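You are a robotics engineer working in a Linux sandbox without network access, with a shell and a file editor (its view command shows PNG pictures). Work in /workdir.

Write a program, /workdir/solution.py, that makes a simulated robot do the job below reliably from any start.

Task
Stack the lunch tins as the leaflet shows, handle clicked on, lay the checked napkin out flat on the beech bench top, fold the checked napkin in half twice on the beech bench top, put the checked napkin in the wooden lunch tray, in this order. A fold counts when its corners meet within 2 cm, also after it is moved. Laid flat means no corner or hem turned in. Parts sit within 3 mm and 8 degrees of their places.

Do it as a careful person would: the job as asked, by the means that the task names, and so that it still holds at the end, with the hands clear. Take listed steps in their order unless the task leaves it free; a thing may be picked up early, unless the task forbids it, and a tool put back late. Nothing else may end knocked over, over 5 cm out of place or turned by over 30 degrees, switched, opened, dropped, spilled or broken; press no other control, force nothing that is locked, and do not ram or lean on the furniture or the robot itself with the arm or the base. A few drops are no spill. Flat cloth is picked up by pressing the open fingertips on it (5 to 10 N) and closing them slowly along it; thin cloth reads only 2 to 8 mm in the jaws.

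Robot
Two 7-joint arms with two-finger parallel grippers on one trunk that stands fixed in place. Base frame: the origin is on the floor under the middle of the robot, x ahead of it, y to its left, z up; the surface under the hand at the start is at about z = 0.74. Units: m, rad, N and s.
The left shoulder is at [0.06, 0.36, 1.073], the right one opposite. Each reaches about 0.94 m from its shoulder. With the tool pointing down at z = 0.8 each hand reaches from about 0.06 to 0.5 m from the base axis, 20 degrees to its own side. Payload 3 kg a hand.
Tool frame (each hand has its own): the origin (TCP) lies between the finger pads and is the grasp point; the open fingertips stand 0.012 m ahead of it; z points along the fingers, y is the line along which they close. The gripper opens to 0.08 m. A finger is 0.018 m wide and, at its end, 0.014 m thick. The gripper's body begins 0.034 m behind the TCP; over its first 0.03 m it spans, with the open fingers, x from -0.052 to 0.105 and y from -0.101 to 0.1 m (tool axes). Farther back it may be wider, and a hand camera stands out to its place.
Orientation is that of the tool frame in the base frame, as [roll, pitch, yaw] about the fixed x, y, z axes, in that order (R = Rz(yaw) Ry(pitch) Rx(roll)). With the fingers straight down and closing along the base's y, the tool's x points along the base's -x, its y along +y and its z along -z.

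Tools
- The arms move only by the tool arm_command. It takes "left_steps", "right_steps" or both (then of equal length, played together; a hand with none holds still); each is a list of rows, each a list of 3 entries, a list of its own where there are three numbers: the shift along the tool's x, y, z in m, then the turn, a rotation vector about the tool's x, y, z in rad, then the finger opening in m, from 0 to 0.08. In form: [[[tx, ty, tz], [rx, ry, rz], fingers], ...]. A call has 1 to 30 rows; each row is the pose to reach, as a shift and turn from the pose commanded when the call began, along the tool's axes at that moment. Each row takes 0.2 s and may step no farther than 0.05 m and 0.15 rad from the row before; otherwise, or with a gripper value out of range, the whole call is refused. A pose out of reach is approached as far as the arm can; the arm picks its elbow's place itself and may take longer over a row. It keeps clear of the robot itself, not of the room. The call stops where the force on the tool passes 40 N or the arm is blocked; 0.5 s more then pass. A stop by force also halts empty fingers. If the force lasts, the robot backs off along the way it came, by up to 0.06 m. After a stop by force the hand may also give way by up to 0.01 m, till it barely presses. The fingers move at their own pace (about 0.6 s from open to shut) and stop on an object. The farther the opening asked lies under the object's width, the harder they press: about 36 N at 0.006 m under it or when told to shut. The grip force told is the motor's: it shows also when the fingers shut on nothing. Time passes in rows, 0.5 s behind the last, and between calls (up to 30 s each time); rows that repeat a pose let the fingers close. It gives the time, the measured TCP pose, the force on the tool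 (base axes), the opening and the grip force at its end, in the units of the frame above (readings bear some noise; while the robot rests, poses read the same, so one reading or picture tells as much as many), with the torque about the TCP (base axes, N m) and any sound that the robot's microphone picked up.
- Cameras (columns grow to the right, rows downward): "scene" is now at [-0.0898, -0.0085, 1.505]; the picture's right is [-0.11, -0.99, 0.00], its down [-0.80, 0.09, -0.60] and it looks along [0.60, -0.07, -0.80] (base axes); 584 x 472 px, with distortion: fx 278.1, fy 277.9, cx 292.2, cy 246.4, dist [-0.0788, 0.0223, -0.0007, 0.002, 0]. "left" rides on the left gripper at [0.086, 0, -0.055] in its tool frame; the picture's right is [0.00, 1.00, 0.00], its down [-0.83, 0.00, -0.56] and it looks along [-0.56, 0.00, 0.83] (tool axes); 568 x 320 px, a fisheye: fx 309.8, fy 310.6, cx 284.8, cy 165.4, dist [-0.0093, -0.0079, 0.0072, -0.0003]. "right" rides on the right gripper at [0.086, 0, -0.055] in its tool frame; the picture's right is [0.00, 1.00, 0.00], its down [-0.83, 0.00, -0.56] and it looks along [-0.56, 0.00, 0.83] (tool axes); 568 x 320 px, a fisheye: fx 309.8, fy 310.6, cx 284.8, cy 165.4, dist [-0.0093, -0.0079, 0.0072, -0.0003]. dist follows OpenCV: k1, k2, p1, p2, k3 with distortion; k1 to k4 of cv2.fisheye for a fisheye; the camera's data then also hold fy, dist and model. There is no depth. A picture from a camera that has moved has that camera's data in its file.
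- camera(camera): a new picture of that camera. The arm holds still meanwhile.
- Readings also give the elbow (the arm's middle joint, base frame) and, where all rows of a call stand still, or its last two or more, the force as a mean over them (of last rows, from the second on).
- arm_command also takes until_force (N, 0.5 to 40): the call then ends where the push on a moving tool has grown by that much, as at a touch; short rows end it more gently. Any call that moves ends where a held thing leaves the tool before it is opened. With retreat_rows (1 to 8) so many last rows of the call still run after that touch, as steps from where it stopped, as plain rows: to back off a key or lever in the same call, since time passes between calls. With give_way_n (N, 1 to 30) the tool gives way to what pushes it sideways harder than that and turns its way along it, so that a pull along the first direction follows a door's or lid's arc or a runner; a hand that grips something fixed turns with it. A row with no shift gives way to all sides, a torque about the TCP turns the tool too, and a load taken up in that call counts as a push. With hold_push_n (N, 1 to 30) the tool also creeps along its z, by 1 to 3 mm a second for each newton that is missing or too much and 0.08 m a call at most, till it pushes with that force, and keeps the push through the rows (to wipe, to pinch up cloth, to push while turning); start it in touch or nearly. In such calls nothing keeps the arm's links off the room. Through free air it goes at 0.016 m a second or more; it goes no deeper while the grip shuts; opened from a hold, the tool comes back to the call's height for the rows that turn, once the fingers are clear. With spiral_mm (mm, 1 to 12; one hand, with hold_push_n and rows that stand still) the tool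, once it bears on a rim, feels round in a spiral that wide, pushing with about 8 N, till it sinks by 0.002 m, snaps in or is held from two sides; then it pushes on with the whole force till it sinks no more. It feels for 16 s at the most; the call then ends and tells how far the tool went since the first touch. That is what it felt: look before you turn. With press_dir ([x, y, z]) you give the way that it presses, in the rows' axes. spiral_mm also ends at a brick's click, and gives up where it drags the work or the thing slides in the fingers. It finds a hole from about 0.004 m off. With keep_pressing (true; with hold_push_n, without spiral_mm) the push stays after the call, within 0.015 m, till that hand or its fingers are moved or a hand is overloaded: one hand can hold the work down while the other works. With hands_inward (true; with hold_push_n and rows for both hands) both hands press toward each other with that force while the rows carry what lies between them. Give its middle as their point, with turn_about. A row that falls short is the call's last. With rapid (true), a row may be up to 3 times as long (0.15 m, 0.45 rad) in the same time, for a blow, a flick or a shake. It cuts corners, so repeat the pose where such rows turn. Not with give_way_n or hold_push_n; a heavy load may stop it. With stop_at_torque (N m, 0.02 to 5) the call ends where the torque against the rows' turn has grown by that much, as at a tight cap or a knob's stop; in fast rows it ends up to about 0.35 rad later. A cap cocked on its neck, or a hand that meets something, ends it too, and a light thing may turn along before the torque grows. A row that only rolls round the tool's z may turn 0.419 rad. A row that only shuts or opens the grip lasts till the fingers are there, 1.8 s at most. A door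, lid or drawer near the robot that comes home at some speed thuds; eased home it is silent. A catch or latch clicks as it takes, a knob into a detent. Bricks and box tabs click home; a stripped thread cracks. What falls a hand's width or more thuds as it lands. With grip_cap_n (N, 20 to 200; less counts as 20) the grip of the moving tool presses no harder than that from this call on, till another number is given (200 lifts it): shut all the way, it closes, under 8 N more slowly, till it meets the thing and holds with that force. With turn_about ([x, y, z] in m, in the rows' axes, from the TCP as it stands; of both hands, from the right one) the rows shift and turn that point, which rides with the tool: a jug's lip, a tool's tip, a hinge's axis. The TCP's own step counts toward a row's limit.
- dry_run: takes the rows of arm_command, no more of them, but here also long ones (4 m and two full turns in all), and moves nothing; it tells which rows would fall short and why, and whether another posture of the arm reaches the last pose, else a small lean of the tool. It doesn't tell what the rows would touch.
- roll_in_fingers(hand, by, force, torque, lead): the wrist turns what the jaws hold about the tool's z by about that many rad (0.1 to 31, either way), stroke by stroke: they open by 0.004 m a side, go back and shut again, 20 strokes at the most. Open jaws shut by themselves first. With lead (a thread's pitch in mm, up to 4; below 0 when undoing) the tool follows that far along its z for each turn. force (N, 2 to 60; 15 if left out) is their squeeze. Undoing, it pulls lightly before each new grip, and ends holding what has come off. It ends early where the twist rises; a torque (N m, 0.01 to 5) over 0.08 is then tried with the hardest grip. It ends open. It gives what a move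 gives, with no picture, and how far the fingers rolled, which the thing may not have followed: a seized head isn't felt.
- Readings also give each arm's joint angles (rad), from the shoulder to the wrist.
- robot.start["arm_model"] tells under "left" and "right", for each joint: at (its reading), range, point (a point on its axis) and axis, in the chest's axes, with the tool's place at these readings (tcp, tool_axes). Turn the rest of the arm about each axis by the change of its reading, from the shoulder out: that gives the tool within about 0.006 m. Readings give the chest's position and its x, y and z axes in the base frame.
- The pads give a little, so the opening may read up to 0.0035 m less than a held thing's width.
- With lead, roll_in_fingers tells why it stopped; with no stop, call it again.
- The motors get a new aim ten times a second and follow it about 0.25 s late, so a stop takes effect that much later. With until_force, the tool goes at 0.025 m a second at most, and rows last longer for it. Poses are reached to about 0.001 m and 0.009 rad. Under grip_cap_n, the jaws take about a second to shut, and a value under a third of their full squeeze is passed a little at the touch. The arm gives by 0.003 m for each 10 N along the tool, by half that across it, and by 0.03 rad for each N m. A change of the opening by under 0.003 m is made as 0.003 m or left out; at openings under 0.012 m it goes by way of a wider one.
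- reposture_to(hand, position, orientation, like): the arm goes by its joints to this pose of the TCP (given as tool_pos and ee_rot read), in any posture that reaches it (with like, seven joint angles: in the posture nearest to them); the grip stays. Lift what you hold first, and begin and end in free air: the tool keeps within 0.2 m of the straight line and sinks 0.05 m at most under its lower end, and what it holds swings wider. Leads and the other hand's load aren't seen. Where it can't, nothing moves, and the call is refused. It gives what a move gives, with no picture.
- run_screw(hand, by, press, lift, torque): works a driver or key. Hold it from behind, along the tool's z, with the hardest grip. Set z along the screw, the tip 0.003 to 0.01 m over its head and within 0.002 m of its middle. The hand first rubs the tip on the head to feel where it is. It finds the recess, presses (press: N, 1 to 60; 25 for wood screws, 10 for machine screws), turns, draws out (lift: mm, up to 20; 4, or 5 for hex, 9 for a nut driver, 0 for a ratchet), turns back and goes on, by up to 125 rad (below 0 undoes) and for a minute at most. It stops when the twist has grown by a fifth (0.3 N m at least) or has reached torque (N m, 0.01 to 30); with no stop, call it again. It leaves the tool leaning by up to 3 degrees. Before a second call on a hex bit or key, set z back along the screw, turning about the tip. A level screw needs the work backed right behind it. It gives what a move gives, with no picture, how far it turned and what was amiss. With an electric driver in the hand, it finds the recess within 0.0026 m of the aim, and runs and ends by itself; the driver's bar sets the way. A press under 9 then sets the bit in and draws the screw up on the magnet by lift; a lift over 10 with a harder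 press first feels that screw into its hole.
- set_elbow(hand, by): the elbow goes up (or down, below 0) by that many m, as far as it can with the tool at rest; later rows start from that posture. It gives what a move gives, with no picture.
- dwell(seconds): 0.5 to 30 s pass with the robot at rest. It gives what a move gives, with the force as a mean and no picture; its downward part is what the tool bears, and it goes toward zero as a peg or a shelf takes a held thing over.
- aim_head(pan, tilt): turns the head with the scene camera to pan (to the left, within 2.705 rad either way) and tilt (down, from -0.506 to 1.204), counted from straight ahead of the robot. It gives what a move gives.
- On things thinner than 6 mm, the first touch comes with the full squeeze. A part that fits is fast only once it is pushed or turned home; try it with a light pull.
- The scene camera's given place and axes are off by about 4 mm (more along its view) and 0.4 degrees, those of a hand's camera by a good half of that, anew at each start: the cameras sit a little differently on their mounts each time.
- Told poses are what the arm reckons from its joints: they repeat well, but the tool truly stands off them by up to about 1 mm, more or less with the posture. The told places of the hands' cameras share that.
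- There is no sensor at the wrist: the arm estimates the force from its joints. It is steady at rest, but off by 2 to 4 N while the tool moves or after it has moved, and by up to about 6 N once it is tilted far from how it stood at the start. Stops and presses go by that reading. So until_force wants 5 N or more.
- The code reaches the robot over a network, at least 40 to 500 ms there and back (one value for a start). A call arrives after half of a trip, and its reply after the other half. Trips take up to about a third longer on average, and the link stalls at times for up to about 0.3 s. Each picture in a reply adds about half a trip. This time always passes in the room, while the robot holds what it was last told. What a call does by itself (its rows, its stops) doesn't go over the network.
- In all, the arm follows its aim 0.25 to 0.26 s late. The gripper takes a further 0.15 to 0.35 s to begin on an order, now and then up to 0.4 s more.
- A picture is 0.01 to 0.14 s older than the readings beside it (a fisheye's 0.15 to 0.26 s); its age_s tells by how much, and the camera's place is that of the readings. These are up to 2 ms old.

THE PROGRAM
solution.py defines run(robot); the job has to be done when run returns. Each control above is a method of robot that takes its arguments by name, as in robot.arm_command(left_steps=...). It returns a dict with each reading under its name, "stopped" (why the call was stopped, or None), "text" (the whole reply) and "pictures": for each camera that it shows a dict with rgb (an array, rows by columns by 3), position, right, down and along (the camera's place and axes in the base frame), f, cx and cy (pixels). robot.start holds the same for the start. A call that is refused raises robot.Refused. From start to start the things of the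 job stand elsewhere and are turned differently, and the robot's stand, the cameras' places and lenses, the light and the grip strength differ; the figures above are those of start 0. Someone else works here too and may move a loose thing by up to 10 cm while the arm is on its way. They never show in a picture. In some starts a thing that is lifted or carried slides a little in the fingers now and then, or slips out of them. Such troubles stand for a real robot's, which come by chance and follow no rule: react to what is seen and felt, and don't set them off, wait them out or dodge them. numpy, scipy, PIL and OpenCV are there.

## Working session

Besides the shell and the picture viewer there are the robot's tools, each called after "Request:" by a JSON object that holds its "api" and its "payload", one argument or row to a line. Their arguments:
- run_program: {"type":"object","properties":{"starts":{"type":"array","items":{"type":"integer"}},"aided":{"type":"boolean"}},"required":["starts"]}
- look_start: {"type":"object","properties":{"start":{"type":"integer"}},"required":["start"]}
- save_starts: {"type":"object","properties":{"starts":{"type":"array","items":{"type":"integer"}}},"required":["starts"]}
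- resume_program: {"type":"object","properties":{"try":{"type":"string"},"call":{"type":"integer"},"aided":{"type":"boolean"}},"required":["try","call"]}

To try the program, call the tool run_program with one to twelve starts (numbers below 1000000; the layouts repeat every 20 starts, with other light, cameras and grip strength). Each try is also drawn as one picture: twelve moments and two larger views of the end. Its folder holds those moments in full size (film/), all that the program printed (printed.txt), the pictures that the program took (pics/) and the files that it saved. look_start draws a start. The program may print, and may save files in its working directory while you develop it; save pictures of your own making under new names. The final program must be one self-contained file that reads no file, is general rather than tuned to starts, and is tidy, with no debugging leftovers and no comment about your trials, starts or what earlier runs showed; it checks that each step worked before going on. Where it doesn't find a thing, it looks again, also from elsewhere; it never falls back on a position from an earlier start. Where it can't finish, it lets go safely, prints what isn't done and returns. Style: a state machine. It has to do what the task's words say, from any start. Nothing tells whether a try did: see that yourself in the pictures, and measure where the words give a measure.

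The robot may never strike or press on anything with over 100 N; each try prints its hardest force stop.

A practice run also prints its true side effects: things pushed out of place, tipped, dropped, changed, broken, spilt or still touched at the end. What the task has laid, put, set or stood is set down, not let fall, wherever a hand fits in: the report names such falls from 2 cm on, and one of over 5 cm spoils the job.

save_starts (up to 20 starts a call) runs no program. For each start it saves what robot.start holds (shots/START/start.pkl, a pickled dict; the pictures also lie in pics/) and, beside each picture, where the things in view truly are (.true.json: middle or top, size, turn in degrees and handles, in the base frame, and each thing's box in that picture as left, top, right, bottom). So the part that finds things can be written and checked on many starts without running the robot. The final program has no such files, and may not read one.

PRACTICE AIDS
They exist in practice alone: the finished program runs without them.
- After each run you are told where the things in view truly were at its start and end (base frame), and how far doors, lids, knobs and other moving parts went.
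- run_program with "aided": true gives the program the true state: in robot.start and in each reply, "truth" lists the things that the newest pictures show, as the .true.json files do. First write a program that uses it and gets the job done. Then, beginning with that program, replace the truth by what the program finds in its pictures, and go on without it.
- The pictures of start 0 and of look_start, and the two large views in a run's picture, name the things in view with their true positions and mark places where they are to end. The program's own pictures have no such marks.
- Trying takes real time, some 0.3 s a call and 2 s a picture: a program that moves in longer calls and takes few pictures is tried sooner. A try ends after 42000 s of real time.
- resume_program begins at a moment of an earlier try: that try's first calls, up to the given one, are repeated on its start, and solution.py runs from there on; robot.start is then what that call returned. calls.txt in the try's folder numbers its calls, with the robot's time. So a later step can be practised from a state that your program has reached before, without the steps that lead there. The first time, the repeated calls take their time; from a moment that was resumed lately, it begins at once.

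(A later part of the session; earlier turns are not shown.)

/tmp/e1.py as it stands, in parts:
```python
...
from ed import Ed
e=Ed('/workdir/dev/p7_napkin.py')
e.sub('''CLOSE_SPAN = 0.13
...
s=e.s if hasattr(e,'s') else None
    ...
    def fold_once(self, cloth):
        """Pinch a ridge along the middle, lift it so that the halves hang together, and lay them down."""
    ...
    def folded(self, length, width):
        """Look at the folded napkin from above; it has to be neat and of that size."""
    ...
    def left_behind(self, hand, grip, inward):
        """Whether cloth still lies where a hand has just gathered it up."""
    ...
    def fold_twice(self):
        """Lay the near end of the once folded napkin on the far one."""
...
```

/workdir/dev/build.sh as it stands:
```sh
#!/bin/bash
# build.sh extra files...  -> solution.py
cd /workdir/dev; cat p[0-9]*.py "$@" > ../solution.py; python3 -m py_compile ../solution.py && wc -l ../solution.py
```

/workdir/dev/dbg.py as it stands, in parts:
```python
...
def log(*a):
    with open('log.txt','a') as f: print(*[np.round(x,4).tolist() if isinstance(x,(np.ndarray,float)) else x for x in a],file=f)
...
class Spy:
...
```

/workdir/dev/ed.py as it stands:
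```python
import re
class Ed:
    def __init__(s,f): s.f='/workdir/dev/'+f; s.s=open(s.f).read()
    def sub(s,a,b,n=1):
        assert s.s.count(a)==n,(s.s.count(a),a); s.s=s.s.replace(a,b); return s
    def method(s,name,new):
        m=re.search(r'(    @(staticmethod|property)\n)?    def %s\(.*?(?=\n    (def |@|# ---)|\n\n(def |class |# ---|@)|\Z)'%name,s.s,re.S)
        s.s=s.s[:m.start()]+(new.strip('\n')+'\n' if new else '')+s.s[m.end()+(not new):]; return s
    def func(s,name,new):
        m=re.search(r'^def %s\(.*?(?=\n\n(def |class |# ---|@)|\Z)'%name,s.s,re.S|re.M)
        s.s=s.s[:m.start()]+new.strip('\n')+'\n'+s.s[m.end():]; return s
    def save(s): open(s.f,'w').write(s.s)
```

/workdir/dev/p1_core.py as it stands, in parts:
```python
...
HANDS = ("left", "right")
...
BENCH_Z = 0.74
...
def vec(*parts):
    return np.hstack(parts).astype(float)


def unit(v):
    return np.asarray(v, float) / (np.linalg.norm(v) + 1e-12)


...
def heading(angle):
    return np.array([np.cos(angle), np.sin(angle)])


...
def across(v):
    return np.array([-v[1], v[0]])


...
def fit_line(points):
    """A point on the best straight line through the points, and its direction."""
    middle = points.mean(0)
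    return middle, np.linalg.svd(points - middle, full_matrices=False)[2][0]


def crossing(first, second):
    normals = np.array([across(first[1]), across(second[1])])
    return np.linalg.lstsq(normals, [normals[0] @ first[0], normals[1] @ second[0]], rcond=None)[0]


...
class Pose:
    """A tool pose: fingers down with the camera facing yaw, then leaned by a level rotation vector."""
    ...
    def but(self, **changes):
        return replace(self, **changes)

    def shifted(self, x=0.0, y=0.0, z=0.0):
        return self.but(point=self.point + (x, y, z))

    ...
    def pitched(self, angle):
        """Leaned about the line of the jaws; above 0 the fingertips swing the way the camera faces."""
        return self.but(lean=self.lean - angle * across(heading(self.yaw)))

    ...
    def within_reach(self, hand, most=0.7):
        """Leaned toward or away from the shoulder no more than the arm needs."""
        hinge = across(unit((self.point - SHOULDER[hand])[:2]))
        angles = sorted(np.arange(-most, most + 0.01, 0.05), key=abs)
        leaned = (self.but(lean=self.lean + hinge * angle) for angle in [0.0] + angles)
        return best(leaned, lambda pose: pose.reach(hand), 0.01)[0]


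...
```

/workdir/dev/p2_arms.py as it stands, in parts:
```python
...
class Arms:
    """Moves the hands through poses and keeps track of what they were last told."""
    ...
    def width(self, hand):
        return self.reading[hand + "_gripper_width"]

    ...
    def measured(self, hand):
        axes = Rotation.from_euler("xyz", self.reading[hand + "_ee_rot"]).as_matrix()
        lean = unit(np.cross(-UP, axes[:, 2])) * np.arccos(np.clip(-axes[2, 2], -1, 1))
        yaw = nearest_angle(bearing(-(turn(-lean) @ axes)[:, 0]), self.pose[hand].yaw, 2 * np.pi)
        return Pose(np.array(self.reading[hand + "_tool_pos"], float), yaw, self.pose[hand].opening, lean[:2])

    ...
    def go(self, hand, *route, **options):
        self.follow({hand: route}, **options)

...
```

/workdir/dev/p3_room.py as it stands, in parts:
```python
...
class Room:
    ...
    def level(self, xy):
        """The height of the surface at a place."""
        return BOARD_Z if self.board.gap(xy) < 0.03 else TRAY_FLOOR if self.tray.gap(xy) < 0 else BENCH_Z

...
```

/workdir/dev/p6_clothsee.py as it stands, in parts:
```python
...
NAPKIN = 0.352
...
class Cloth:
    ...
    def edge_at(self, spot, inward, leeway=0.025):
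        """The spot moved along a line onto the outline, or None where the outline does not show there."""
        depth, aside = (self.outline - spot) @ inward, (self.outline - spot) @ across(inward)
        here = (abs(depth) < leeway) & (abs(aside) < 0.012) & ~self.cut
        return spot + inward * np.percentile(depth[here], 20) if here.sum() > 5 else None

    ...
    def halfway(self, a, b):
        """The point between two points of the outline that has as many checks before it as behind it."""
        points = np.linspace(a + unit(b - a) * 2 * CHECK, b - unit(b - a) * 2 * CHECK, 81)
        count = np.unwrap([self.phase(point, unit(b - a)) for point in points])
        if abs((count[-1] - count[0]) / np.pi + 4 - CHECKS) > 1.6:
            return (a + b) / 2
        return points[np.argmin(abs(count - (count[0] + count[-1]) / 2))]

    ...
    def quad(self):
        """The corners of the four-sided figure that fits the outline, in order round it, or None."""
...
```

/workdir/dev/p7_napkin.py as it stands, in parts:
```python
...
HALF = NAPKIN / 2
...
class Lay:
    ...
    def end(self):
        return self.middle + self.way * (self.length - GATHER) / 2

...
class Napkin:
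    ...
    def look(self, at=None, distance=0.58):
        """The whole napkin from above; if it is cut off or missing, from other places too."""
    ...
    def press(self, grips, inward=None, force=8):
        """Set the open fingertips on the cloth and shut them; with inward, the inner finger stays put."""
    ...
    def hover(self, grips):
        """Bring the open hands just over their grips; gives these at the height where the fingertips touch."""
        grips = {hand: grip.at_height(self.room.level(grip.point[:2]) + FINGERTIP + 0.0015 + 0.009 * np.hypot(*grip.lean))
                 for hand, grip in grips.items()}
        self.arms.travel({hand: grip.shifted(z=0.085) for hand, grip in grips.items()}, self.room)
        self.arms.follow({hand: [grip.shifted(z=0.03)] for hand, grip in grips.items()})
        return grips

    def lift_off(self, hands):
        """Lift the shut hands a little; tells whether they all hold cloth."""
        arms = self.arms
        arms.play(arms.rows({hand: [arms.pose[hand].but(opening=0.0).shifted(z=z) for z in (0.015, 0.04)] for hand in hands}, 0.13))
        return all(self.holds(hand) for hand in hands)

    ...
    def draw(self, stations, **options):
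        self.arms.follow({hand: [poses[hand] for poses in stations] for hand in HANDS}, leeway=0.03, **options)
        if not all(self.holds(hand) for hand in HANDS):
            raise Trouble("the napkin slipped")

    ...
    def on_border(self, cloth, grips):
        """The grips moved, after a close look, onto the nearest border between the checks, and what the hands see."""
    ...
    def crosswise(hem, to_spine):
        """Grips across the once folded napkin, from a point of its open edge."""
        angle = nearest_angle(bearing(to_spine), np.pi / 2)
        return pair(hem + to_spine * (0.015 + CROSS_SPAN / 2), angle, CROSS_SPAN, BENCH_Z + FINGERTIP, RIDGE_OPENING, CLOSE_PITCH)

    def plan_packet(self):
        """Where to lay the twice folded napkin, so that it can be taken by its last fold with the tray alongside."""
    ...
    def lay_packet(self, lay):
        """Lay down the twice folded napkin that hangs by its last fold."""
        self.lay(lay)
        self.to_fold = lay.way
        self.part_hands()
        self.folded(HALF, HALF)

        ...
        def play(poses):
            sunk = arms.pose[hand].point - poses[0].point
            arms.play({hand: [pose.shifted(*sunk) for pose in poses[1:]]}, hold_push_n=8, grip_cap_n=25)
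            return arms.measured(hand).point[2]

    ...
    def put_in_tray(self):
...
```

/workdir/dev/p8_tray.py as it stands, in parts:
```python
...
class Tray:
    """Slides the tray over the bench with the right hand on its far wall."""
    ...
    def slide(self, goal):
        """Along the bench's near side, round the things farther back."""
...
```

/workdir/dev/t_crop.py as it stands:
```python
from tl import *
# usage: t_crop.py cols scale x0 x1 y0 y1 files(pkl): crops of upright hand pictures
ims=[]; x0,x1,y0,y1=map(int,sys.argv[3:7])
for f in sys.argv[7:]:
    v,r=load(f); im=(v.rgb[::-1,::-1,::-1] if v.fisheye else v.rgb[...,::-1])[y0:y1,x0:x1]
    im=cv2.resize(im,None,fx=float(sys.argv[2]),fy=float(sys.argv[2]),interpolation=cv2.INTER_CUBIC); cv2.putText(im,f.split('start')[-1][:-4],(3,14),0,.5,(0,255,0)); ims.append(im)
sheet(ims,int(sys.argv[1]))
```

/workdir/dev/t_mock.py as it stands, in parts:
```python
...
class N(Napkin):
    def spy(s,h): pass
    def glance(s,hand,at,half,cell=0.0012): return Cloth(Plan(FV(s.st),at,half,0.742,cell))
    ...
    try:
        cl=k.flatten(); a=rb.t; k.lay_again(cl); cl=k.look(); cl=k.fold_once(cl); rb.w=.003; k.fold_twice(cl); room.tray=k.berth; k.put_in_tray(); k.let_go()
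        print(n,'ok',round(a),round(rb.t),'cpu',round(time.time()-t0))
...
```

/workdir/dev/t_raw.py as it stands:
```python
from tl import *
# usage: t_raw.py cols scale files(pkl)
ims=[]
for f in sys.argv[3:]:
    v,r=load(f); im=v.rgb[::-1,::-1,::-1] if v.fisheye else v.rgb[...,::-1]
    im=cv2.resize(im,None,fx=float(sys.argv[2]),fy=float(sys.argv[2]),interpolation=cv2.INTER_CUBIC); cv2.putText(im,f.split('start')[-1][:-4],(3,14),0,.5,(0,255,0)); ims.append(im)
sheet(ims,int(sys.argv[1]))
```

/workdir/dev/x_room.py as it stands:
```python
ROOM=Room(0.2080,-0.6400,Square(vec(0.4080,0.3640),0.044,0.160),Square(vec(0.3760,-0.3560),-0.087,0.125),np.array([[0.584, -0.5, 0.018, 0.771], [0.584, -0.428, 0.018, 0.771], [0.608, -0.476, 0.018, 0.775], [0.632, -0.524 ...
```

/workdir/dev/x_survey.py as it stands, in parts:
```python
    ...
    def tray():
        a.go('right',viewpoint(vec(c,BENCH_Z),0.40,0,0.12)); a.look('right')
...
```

```bash
cd /workdir/dev; sed -i "s#Ed('/workdir/dev/#Ed('#" /tmp/e1.py; python /tmp/e1.py; grep -n "PACKET_ROLL\|lay_packet\|crosswise" p*.py
cat > x_43.py <<'E'
class TNapkin(Napkin):
    def plan_strip(s): pass
    def spy(s): s.arms.look('left')
    def hoist(s,lay):
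        super().hoist(lay)
        s.hung()
    def hung(s): s.arms.look('scene')
def run(robot):
    r=Spy(robot); r.cloth=1; arms=Arms(r); room=ROOM
    k=TNapkin(arms,room); tray=Tray(arms,room); room.tray=tray.parking
    k.to_fold=across(heading(np.radians(150))); k.last_seen=vec(.565,-.12)
    k.folded(NAPKIN,HALF)
    k.fold_twice()
    tray.slide(k.berth)
    k.put_in_tray()
E
./build.sh dbg.py x_room.py x_43.py; python - <<'E'
import re
t=open('/workdir/dev/t_mock.py').read()
t=t.replace("def spy(s,h): pass","""def left_behind(s,*a): return False
    def turn_over(s,ends):
        super().turn_over(ends); c,a,L,W=s.st; s.st=(c+heading(a)*.088,a,.176,.176)""")
t=t.replace("cl=k.fold_once(cl); rb.w=.003; k.fold_twice(cl)","k.fold_once(cl); rb.w=.003; k.fold_twice()")
open('/workdir/dev/t_mock.py','w').write(t)
E
python t_mock.py 2,10,18 v 2>&1 | grep -v "span\|flat?\|border" | tail -30
```

```text
2053 ../solution.py
  berth [0.51, -0.395] 0.2 0.011
  plan [0.565, -0.11] 30.0 -1 -0.012
  plan [0.566, -0.12] 85.73 -1 0.014
  plan [0.58, -0.12] 112.918 1 0.005
  plan [0.58, -0.12] 112.918 1.0 0.005
folded [-3, -2, -2, -2] 0.985
folded [-4, -3, -3, -4] 0.966
folded [-4, -3, -3, -4] 0.966
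folded [-4, -4, -2, -3] 0.967
2 ok 69 190 cpu 8
  berth [0.405, -0.38] 0.2 0.01
  plan [0.505, -0.06] 24.843 -1 0.008
  plan [0.511, -0.12] 85.73 -1 0.019
  plan [0.605, -0.12] 91.146 1 0.02
  plan [0.605, -0.12] 91.146 1.0 0.02
folded [-4, -3, -2, -3] 0.98
folded [-4, -3, -3, -4] 0.967
folded [-2, -3, -4, -4] 0.966
folded [-4, -4, -2, -3] 0.967
10 ok 69 189 cpu 6
  berth [0.42, -0.41] 0.0 0.015
  plan [0.535, -0.151] 35.157 1 0.009
  plan [0.491, -0.236] 74.27 -1 0.021
  plan [0.545, -0.196] 116.127 1 0.021
  plan [0.545, -0.196] 116.127 1.0 0.021
folded [-3, -3, -2, -2] 0.983
folded [-3, -2, -2, -4] 0.969
folded [-4, -3, -3, -3] 0.968
folded [-1, -3, -2, -4] 0.974
18 ok 70 194 cpu 10
```

Request:
{"api": "resume_program", "payload": {
  "try": "029_start10",
  "call": 65,
  "aided": true
}}

```text
start 10: the program crashed; ended at 166 s after 24 calls; force stops 0; side effects: none; picture: runs/043_start10/film.png
truly, at the start (base frame, m): green lunch carrier middle [0.339, 0.278, 0.831], turned -87.0 degrees; yellow enamel tin middle [0.305, 0.441, 0.774], turned -87.0 degrees; red enamel tin middle [0.435, 0.448, 0.774], turned -87.0 degrees; white enamel lid middle [0.468, 0.285, 0.767], turned -87.0 degrees; wooden carrier handle middle [0.554, 0.426, 0.76], turned -92.0 degrees; checked napkin middle [0.44, -0.031, 0.77], its own corners [[0.474, -0.049, 0.741], [0.427, -0.156, 0.741], [0.501, -0.035, 0.786], [0.366, 0.106, 0.768]], 20% lying open; beech bench top top [0.58, -0.03, 0.74], turned -90.0 degrees; lunch tray top [0.359, -0.342, 0.745], turned -98.0 degrees; brown prep board middle [0.404, 0.364, 0.746], turned -87.0 degrees; lunch tins leaflet middle [0.776, 0.318, 0.873], turned -79.0 degrees; wooden lunch tray middle [0.359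, -0.342, 0.755], turned -98.0 degrees; oblong dish middle [0.61, -0.46, 0.75], turned -90.0 degrees; olive soap middle [0.69, -0.46, 0.754], turned -90.0 degrees
truly, at the end (base frame, m): green lunch carrier middle [0.339, 0.278, 0.831], turned -87.0 degrees; yellow enamel tin middle [0.305, 0.441, 0.774], turned -87.0 degrees; red enamel tin middle [0.435, 0.448, 0.774], turned -87.0 degrees; white enamel lid middle [0.468, 0.285, 0.767], turned -87.0 degrees; wooden carrier handle middle [0.554, 0.426, 0.76], turned -92.0 degrees; checked napkin middle [0.665, -0.158, 0.746], its own corners [[0.751, -0.114, 0.741], [0.754, -0.121, 0.741], [0.763, -0.12, 0.743], [0.797, -0.129, 0.75]], 28% lying open; beech bench top top [0.58, -0.03, 0.74], turned -90.0 degrees; lunch tray top [0.393, -0.502, 0.745], turned -90.0 degrees; brown prep board middle [0.404, 0.364, 0.746], turned -87.0 degrees; olive soap middle [0.69, -0.46, 0.754], turned -90.0 degrees; oblong dish middle [0.61, -0.46, 0.75], turned -90.0 degrees; lunch tins leaflet middle [0.776, 0.318, 0.873], turned -79.0 degrees
Traceback (most recent call last):
  File "solution.py", line 2051, in run
    k.fold_twice()
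    ~~~~~~~~~~~~^^
  File "solution.py", line 1769, in fold_twice
    return self.folded(HALF, HALF)
           ~~~~~~~~~~~^^^^^^^^^^^^
  File "solution.py", line 1701, in folded
    raise Trouble("the fold is not neat")
<run_path>.Trouble: the fold is not neat
```

```bash
cd /workdir/dev; cat ../runs/043_start10/log.txt; ls ../runs/043_start10
```

```text
  berth [0.42, -0.38] 0.2 0.0105
   [2 t=129.5] folded open 0.50 top 0.759 [[759,-118,2],[761,-124,2],[455,43,0],[453,53,1]] P6,10
folded [-1, 1, 2, -9] 0.9859
   [4 t=133.4] close_look open 0.50 top 0.759 [[759,-118,2],[761,-124,2],[455,43,0],[453,53,1]] P6,10
   [9 t=141] press [('l', 2.5, 13.9, 9)]
   [11 t=142.0] left_behind open 0.47 top 0.776 [[756,-112,2],[758,-119,3],[488,13,0],[484,32,5]] P7,20
  behind left 0.0
   [15 t=149] press [('r', 2.2, 14.8, 6)]
   [19 t=153.6] spy open 0.22 top 0.781 [[751,-115,2],[753,-122,2],[738,-128,4],[736,-107,11]] S24
   [21 t=160.3] spy open 0.27 top 0.780 [[752,-114,0],[754,-121,-1],[761,-121,2],[798,-129,9]] S49
   [24 t=165.8] folded open 0.28 top 0.776 [[751,-114,0],[754,-121,0],[763,-120,2],[797,-129,9]] S49
folded [1, -11, 27, 19] 1.1026
002_folded.pkl
004_close_look.pkl
005_close_look.pkl
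011_left_behind.pkl
019_spy.pkl
021_spy.pkl
024_folded.pkl
calls.txt
film
film.png
log.txt
pics
printed.txt
solution.py
```

```bash
cd /workdir/dev; python t_crop.py 2 3.0 190 420 0 170 ../runs/043_start10/0{11,19,21}*.pkl ../runs/042_start10/0{18,20,22}*.pkl; cp a.png b.png; python t_raw.py 1 1.5 ../runs/043_start10/024*.pkl; sed -n '75,92p' ../runs/043_start10/calls.txt
```

```text
75 142.0 s arm_command
76 142.1 s camera
77 143.3 s arm_command
78 144.3 s arm_command
79 145.6 s arm_command
80 149.2 s arm_command
81 150.2 s arm_command
82 151.7 s arm_command
83 153.6 s arm_command
84 153.7 s camera
85 160.3 s arm_command
86 160.4 s camera
87 161.8 s arm_command
88 165.8 s arm_command
89 165.8 s camera
```

View /workdir/dev/b.png

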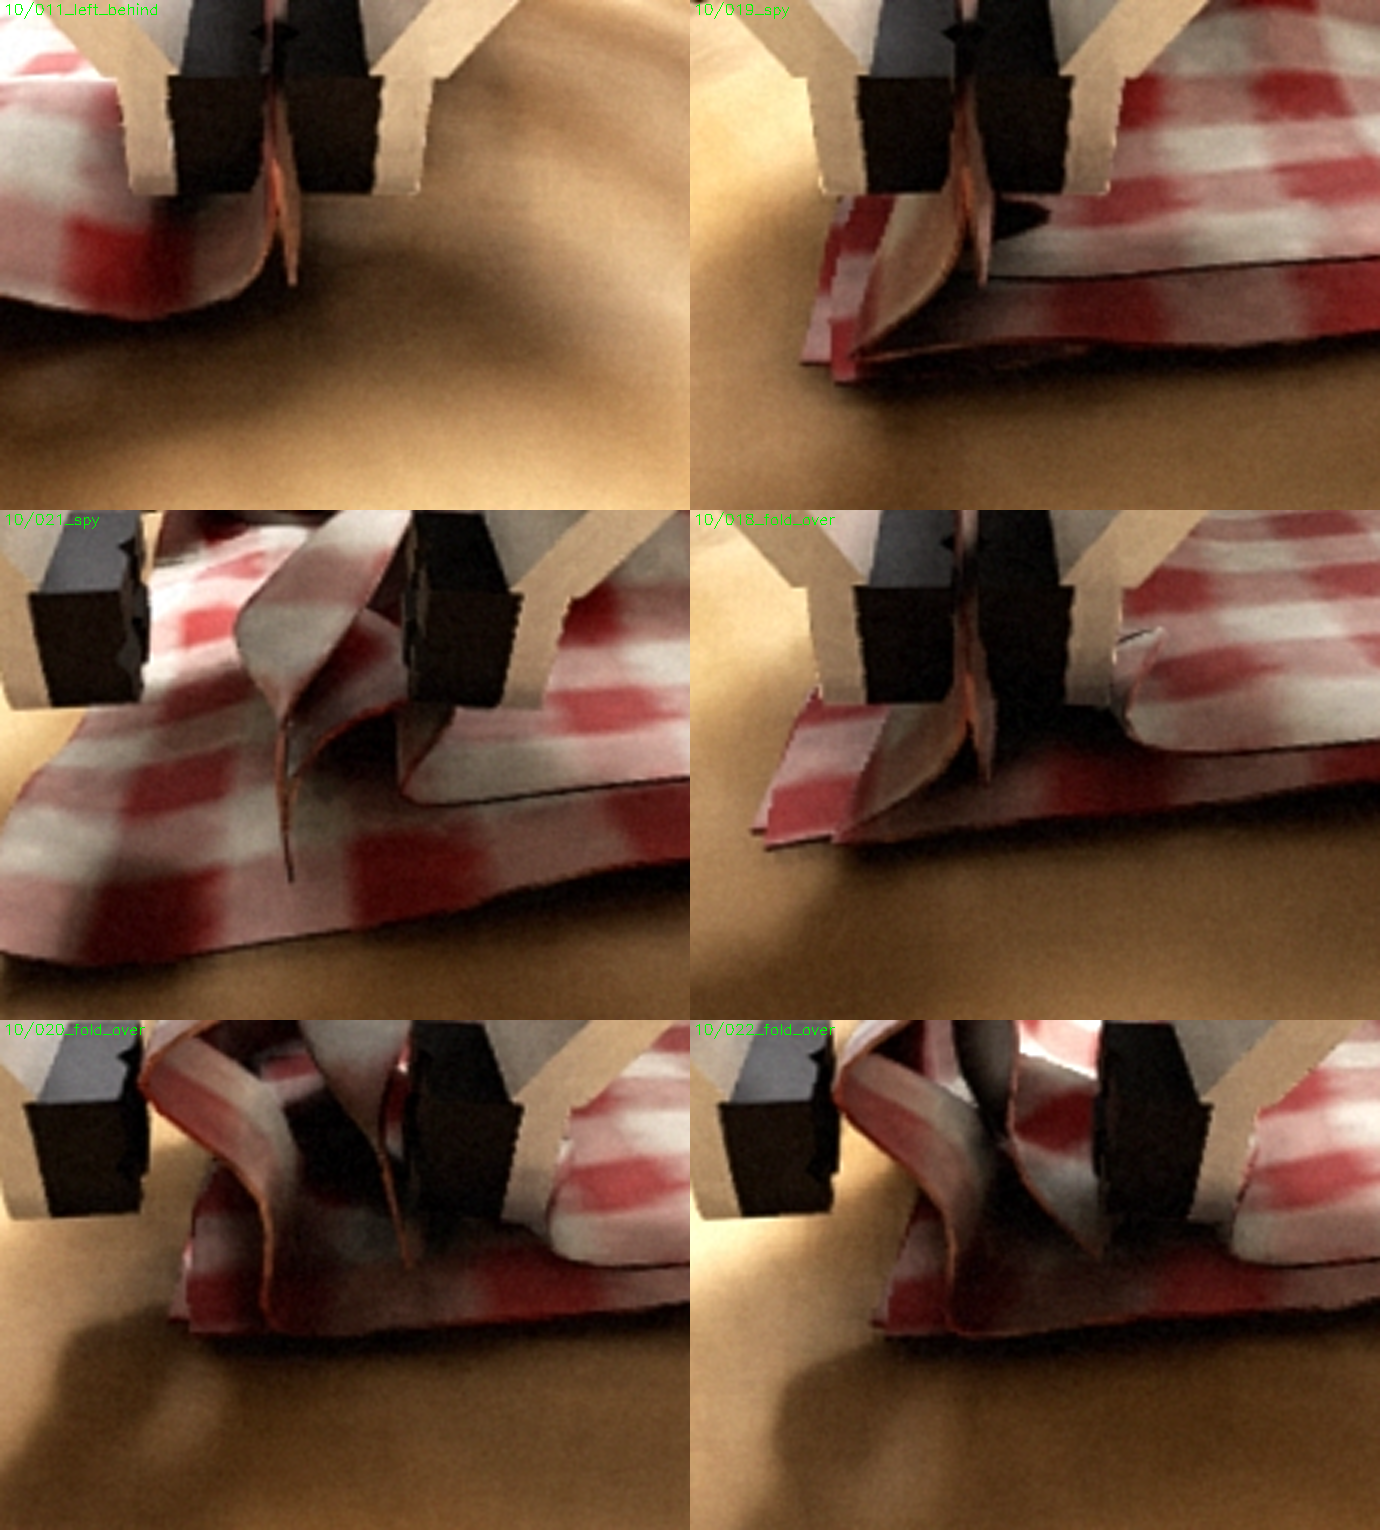

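View /workdir/dev/a.png

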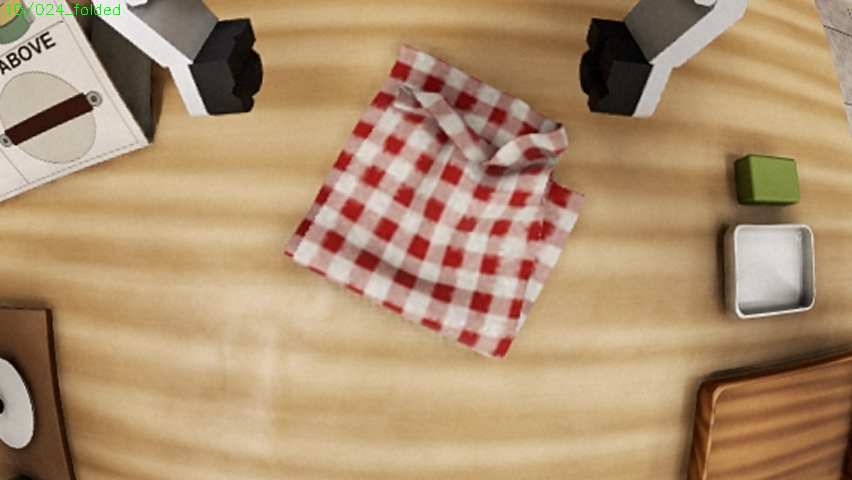

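```bash
cd /workdir/dev
python - <<'E'
from ed import Ed
e=Ed('p7_napkin.py')
e.sub("ARCH = (0.25, 0.1), (0.5, 0.12), (0.77, 0.085), (0.95, 0.035)","ARCH = (0.12, 0.06), (0.35, 0.08), (0.53, 0.05), (0.7, 0.02)")
e.sub("pose = pose.but(opening=0.03).within_reach(hand, 0.3)","pose = pose.but(opening=0.05).within_reach(hand, 0.3)")
e.sub("self.draw(arch[2:] + [landing], ease=3)","self.draw(arch[2:] + [landing], speed=0.15, ease=4)")
e.sub('''        stroke = (0, 0), (0.008, 0), (0.016, 0.001), (0.03, 0.003), (0.045, 0.006), (0.06, 0.012)
        arms.play({hand: [pose.but(opening=0.03).shifted(*-inward * on, up) for on, up in stroke] for hand, pose in landing.items()})
''','''        arms.play({hand: [pose.but(opening=0.05)] * 3 for hand, pose in landing.items()})
        self.spy()
        stroke = (0.015, 0.001), (0.03, 0.003), (0.045, 0.006), (0.06, 0.012)
        arms.play({hand: [pose.but(opening=0.05).shifted(*-inward * on, up) for on, up in stroke] for hand, pose in landing.items()})
        log(arms.reading['text'][:300])
''')
e.save()
E
./build.sh dbg.py x_room.py x_43.py
```

```text
2056 ../solution.py
```

Request:
{"api": "resume_program", "payload": {
  "try": "029_start10",
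  "call": 65,
  "aided": true
}}

```text
start 10: the program crashed; ended at 196 s after 47 calls; force stops 0; side effects: lunch napkin is still touched; picture: runs/044_start10/film.png
truly, at the start (base frame, m): green lunch carrier middle [0.339, 0.278, 0.831], turned -87.0 degrees; yellow enamel tin middle [0.305, 0.441, 0.774], turned -87.0 degrees; red enamel tin middle [0.435, 0.448, 0.774], turned -87.0 degrees; white enamel lid middle [0.468, 0.285, 0.767], turned -87.0 degrees; wooden carrier handle middle [0.554, 0.426, 0.76], turned -92.0 degrees; checked napkin middle [0.44, -0.031, 0.77], its own corners [[0.474, -0.049, 0.741], [0.427, -0.156, 0.741], [0.501, -0.035, 0.786], [0.366, 0.106, 0.768]], 20% lying open; beech bench top top [0.58, -0.03, 0.74], turned -90.0 degrees; lunch tray top [0.359, -0.342, 0.745], turned -98.0 degrees; brown prep board middle [0.404, 0.364, 0.746], turned -87.0 degrees; lunch tins leaflet middle [0.776, 0.318, 0.873], turned -79.0 degrees; wooden lunch tray middle [0.359, -0.342, 0.755], turned -98.0 degrees; oblong dish middle [0.61, -0.46, 0.75], turned -90.0 degrees; olive soap middle [0.69, -0.46, 0.754], turned -90.0 degrees
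truly, at the end (base frame, m): green lunch carrier middle [0.339, 0.278, 0.831], turned -87.0 degrees; yellow enamel tin middle [0.305, 0.441, 0.774], turned -87.0 degrees; red enamel tin middle [0.435, 0.448, 0.774], turned -87.0 degrees; white enamel lid middle [0.468, 0.285, 0.767], turned -87.0 degrees; wooden carrier handle middle [0.554, 0.426, 0.76], turned -92.0 degrees; checked napkin middle [0.679, -0.162, 0.744], its own corners [[0.796, -0.127, 0.743], [0.797, -0.133, 0.744], [0.769, -0.14, 0.753], [0.785, -0.132, 0.758]], 26% lying open; beech bench top top [0.58, -0.03, 0.74], turned -90.0 degrees; lunch tray top [0.402, -0.374, 0.745], turned -79.0 degrees; wooden lunch tray middle [0.402, -0.374, 0.755], turned -79.0 degrees; oblong dish middle [0.61, -0.46, 0.75], turned -90.0 degrees; olive soap middle [0.69, -0.46, 0.754], turned -90.0 degrees; lunch tins leaflet middle [0.776, 0.318, 0.873], turned -79.0 degrees
Traceback (most recent call last):
  File "solution.py", line 2056, in run
    k.put_in_tray()
    ~~~~~~~~~~~~~^^
  File "solution.py", line 1804, in put_in_tray
    if self.take_edge(*edge_toward(self.quad, self.to_fold), TWO_LAYERS, PACKET_GATHER):
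       ~~~~~~~~~~~~~~^^^^^^^^^^^^^^^^^^^^^^^^^^^^^^^^^^^^^^^^^^^^^^^^^^^^^^^^^^^^^^^^^^
  File "solution.py", line 1408, in take_edge
    if self.pinch(grips, inward) and all(self.holds(hand, least) for hand in HANDS):
       ~~~~~~~~~~^^^^^^^^^^^^^^^
  File "solution.py", line 1359, in pinch
    self.press({"left": grips["left"]}, inward, force)
    ~~~~~~~~~~^^^^^^^^^^^^^^^^^^^^^^^^^^^^^^^^^^^^^^^^
  File "solution.py", line 1326, in press
    arms.follow({hand: [grip.shifted(z=0.011), grip] for hand, grip in grips.items()}, ease=3)
    ~~~~~~~~~~~^^^^^^^^^^^^^^^^^^^^^^^^^^^^^^^^^^^^^^^^^^^^^^^^^^^^^^^^^^^^^^^^^^^^^^^^^^^^^^^
  File "solution.py", line 344, in follow
    raise Trouble(stopped)
<run_path>.Trouble: stopped in row 2 (left hand): the arm was blocked (arm near the other arm); the commanded pose is now the measured one
```

```bash
cd /workdir/dev; cat ../runs/044_start10/log.txt;  sed -n '80,90p' ../runs/044_start10/calls.txt; python t_crop.py 2 2.2 130 440 0 200 ../runs/044_start10/*spy.pkl $(ls ../runs/044_start10/*folded.pkl | sed -n 2p)
```

```text
  berth [0.42, -0.38] 0.2 0.0105
   [2 t=129.5] folded open 0.50 top 0.759 [[759,-118,2],[761,-124,2],[455,43,0],[453,53,1]] P6,10
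folded [-1, 1, 2, -9] 0.9859
   [4 t=133.4] close_look open 0.50 top 0.759 [[759,-118,2],[761,-124,2],[455,43,0],[453,53,1]] P6,10
   [9 t=141] press [('l', 2.9, 13.8, 9)]
   [11 t=142.3] left_behind open 0.47 top 0.775 [[756,-113,2],[758,-119,3],[479,22,21],[485,31,5]] P6,19
  behind left 0.0
   [15 t=149] press [('r', 2.2, 14.4, 7)]
   [19 t=153.8] spy open 0.26 top 0.782 [[793,-127,2],[795,-134,3],[729,-115,30],[737,-107,14]] S73
   [21 t=155.8] spy open 0.26 top 0.776 [[793,-129,2],[795,-135,3],[761,-140,8],[778,-130,19]] S34
t: 157.3
left_tool_pos: [0.7502, -0.1329, 0.7748]
left_ee_rot: [2.887, 0.227, 1.047]
left_wrist_force: [0.1, -0.4, -1.4]
left_moment: [-0.24, -0.1, 0.05]
left_gripper_width: 0.05
left_grip_force: 0.0
left_joint angles: [0.609, 1.499, -0.086, 0.447, 0.351, 0.941, -1.621]
left_elbow: [0.327, 0.1821, 1
   [23 t=157.3] spy open 0.27 top 0.765 [[793,-128,2],[795,-134,3],[762,-139,8],[782,-133,17]] S33
   [26 t=162.6] folded open 0.27 top 0.765 [[793,-128,2],[795,-134,3],[764,-140,9],[782,-133,17]] S32
folded [4, -1, 0, 4] 1.0357
   [30 t=166.8] locate open 0.27 top 0.765 [[793,-128,2],[795,-134,3],[764,-140,9],[782,-133,17]] S32
  tray [0.3948, -0.5045, 0.7627] 0.1989 0.5671
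   [38 t=182.2] folded open 0.27 top 0.765 [[793,-128,2],[795,-134,3],[764,-140,9],[782,-133,17]] S32
folded [6, 0, 1, 5] 1.0466
   [40 t=185.9] close_look open 0.27 top 0.765 [[793,-128,2],[795,-134,3],[764,-140,9],[782,-133,17]] S32
   [45 t=194] press [('r', 3.2, 15.5, 7)]
   [47 t=195.6] stopped in row 2 (left hand): the arm was blocked (arm near the other arm); the commanded 
80 149.2 s arm_command
81 150.2 s arm_command
82 151.5 s arm_command
83 153.8 s arm_command
84 153.8 s camera
85 155.8 s arm_command
86 155.9 s camera
87 157.3 s arm_command
88 157.4 s camera
89 158.8 s arm_command
90 162.6 s arm_command
```

View /workdir/dev/a.png

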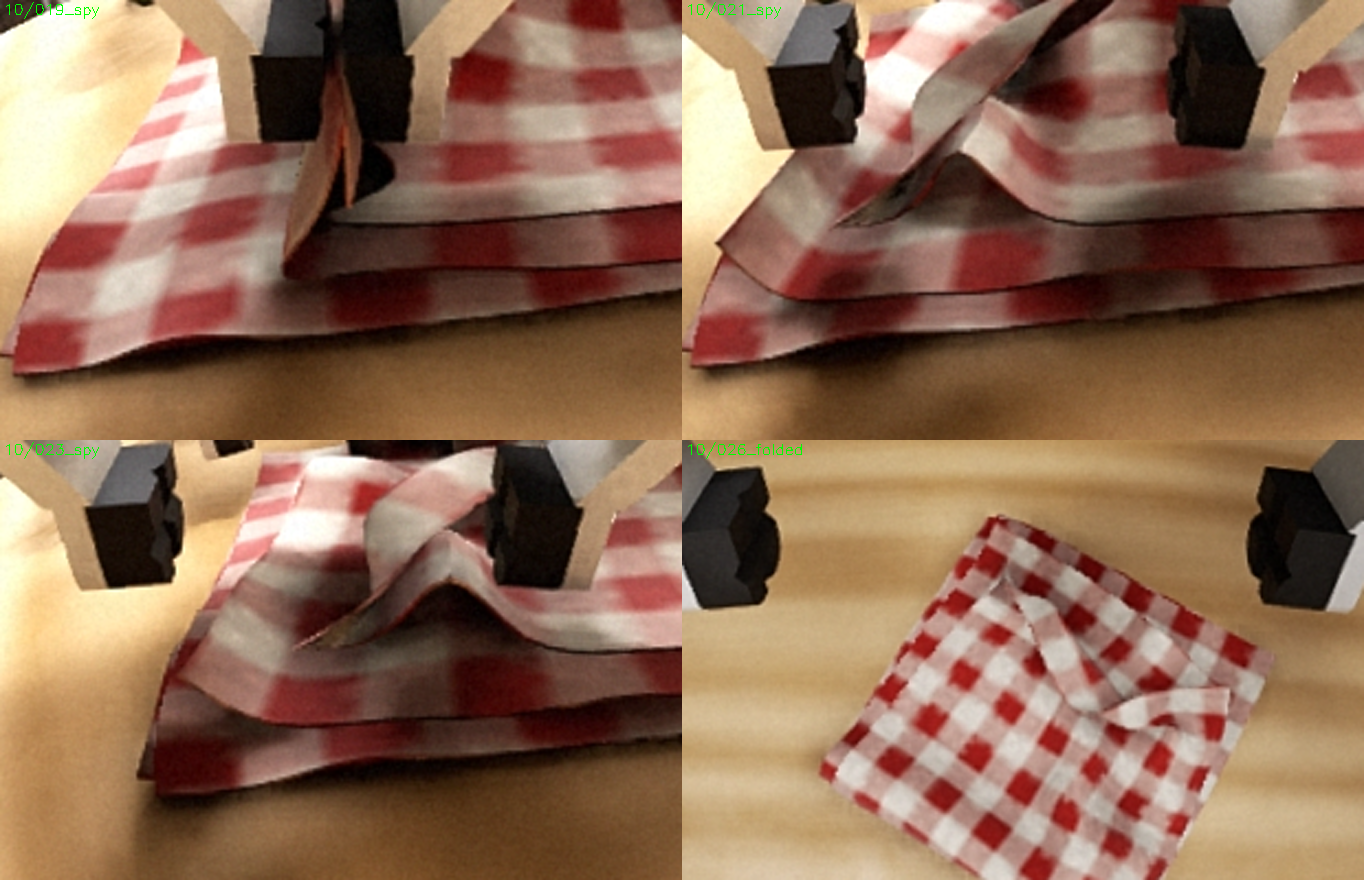

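```bash
cd /workdir/dev
cp p7_napkin.py old_p7_v7.py; cp p9_job.py old_p9_v7.py; cp old_p7_v6.py p7_napkin.py
cat > x_45.py <<'E'
class TNapkin(Napkin):
    def zip(self,cloth):
        arms=self.arms
        spine, hem = sorted((self.quad[:2], self.quad[:1:-1]), key=lambda edge: -edge.mean(0) @ self.to_fold)
        to_spine = across(unit(spine[1] - spine[0])); to_spine *= np.sign(to_spine @ self.to_fold)
        middle = crossing((cloth.halfway(*(0.8 * spine + 0.2 * hem)), to_spine), fit_line(hem))
        grips, close = self.on_border(cloth, self.crosswise(middle, to_spine))
        H,S = sorted(HANDS, key=lambda hand: grips[hand].point[:2] @ to_spine)
        edge=crossing((grips[S].point[:2],to_spine),fit_line(spine))
        e=close[S].edge_at(edge,-to_spine); log('spine',edge,e)
        g=Pose(vec(edge-to_spine*INSET,0.75),grips[S].yaw,G).pitched(SP)
        arms.go(H,arms.pose[H].shifted(*-to_spine*0.03))
        self.press(self.hover({S:g}),force=10)
        arms.go(S,arms.pose[S].shifted(z=0.011)); arms.look(H)
        for d,p in DRAW:
            arms.go(S,arms.pose[S].shifted(*to_spine*d).pitched(p),speed=0.06); arms.look(H)
        h=grips[H].but(point=vec(arms.measured(S).point[:2]-to_spine*SPAN,0.8),opening=HG)
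        h=h.shifted(z=BENCH_Z+CLEAR-h.lowest)
        arms.go(H,h.shifted(z=0.04),h.shifted(z=0.012),h,ease=3); arms.look(H)
        arms.play({H:[h.but(opening=0.0)]},grip_cap_n=25); log('jaws',[arms.width(k)*1000 for k in HANDS]); arms.look(H)
        self.lift_off(HANDS); arms.look(H)
def run(robot):
    r=Spy(robot); r.cloth=1; arms=Arms(r); room=ROOM
    k=TNapkin(arms,room); tray=Tray(arms,room); room.tray=tray.parking
    k.to_fold=across(heading(np.radians(150))); k.last_seen=vec(.565,-.12)
    cloth=k.folded(NAPKIN,HALF); lay=k.plan_packet()
    k.zip(cloth)
    with suppress(Trouble): k.lay_packet(lay)
E
echo 'G=0.07;INSET=0.016;SP=0.2;DRAW=[(0.015,0.1)];SPAN=0.128;HG=0.045;CLEAR=0.004' > x_v.py; ./build.sh dbg.py x_room.py x_v.py x_45.py
```

```text
2077 ../solution.py
```

Request:
{"api": "resume_program", "payload": {
  "try": "029_start10",
  "call": 65,
  "aided": true
}}

```text
start 10: the program ran to its end; ended at 165 s after 27 calls; force stops 0; side effects: none; picture: runs/045_start10/film.png
truly, at the start (base frame, m): green lunch carrier middle [0.339, 0.278, 0.831], turned -87.0 degrees; yellow enamel tin middle [0.305, 0.441, 0.774], turned -87.0 degrees; red enamel tin middle [0.435, 0.448, 0.774], turned -87.0 degrees; white enamel lid middle [0.468, 0.285, 0.767], turned -87.0 degrees; wooden carrier handle middle [0.554, 0.426, 0.76], turned -92.0 degrees; checked napkin middle [0.44, -0.031, 0.77], its own corners [[0.474, -0.049, 0.741], [0.427, -0.156, 0.741], [0.501, -0.035, 0.786], [0.366, 0.106, 0.768]], 20% lying open; beech bench top top [0.58, -0.03, 0.74], turned -90.0 degrees; lunch tray top [0.359, -0.342, 0.745], turned -98.0 degrees; brown prep board middle [0.404, 0.364, 0.746], turned -87.0 degrees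; lunch tins leaflet middle [0.776, 0.318, 0.873], turned -79.0 degrees; wooden lunch tray middle [0.359, -0.342, 0.755], turned -98.0 degrees; oblong dish middle [0.61, -0.46, 0.75], turned -90.0 degrees; olive soap middle [0.69, -0.46, 0.754], turned -90.0 degrees
truly, at the end (base frame, m): green lunch carrier middle [0.339, 0.278, 0.831], turned -87.0 degrees; yellow enamel tin middle [0.305, 0.441, 0.774], turned -87.0 degrees; red enamel tin middle [0.435, 0.448, 0.774], turned -87.0 degrees; white enamel lid middle [0.468, 0.285, 0.767], turned -87.0 degrees; wooden carrier handle middle [0.554, 0.426, 0.76], turned -92.0 degrees; checked napkin middle [0.595, -0.051, 0.743], its own corners [[0.55, 0.046, 0.741], [0.511, 0.03, 0.741], [0.514, 0.034, 0.741], [0.525, 0.046, 0.742]], 26% lying open; beech bench top top [0.58, -0.03, 0.74], turned -90.0 degrees; lunch tray top [0.393, -0.502, 0.745], turned -90.0 degrees; brown prep board middle [0.404, 0.364, 0.746], turned -87.0 degrees; lunch tins leaflet middle [0.776, 0.318, 0.873], turned -79.0 degrees
```

```bash
cd /workdir/dev; cat ../runs/045_start10/log.txt; python t_raw.py 2 1.0 ../runs/045_start10/*zip.pkl $(ls ../runs/045_start10/*folded.pkl | sed -n 2p)
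```

```text
  berth [0.485, -0.31] 0.0 0.0111
   [2 t=129.7] folded open 0.50 top 0.759 [[759,-118,2],[761,-124,2],[455,43,0],[453,53,1]] P6,10
folded [-1, 1, 2, -9] 0.9858
  plan [0.595, -0.065] 90.0 -1 0.0242
   [4 t=133.7] on_border open 0.50 top 0.759 [[759,-118,2],[761,-124,2],[455,43,0],[453,53,1]] P6,10
  border [(-3, -2), (-1, -1)]
spine [0.5233, -0.1822] [0.5274, -0.1753]
   [10 t=142] press [('r', 3.2, 15.4, 8)]
   [12 t=142.9] zip open 0.45 top 0.772 [[734,-136,3],[742,-141,5],[446,21,0],[444,28,1]] P7,9
   [14 t=144.0] zip open 0.44 top 0.776 [[724,-137,3],[732,-142,5],[450,19,0],[450,26,1]] P7,9
   [16 t=145.8] zip open 0.44 top 0.774 [[724,-137,3],[732,-142,5],[450,19,0],[452,26,1]] P7,9
jaws [5.4, 3.2]
   [18 t=148.1] zip open 0.43 top 0.770 [[722,-130,7],[732,-142,6],[473,24,0],[483,31,0]] P12,15
   [20 t=149.7] zip open 0.39 top 0.807 [[709,-118,6],[720,-133,7],[496,20,0],[504,26,1]] P10,18
   [27 t=164.5] folded open 0.26 top 0.770 [[550,46,0],[511,30,0],[514,34,0],[525,46,1]] S42
folded [4, 0, 12, 2] 1.055
```

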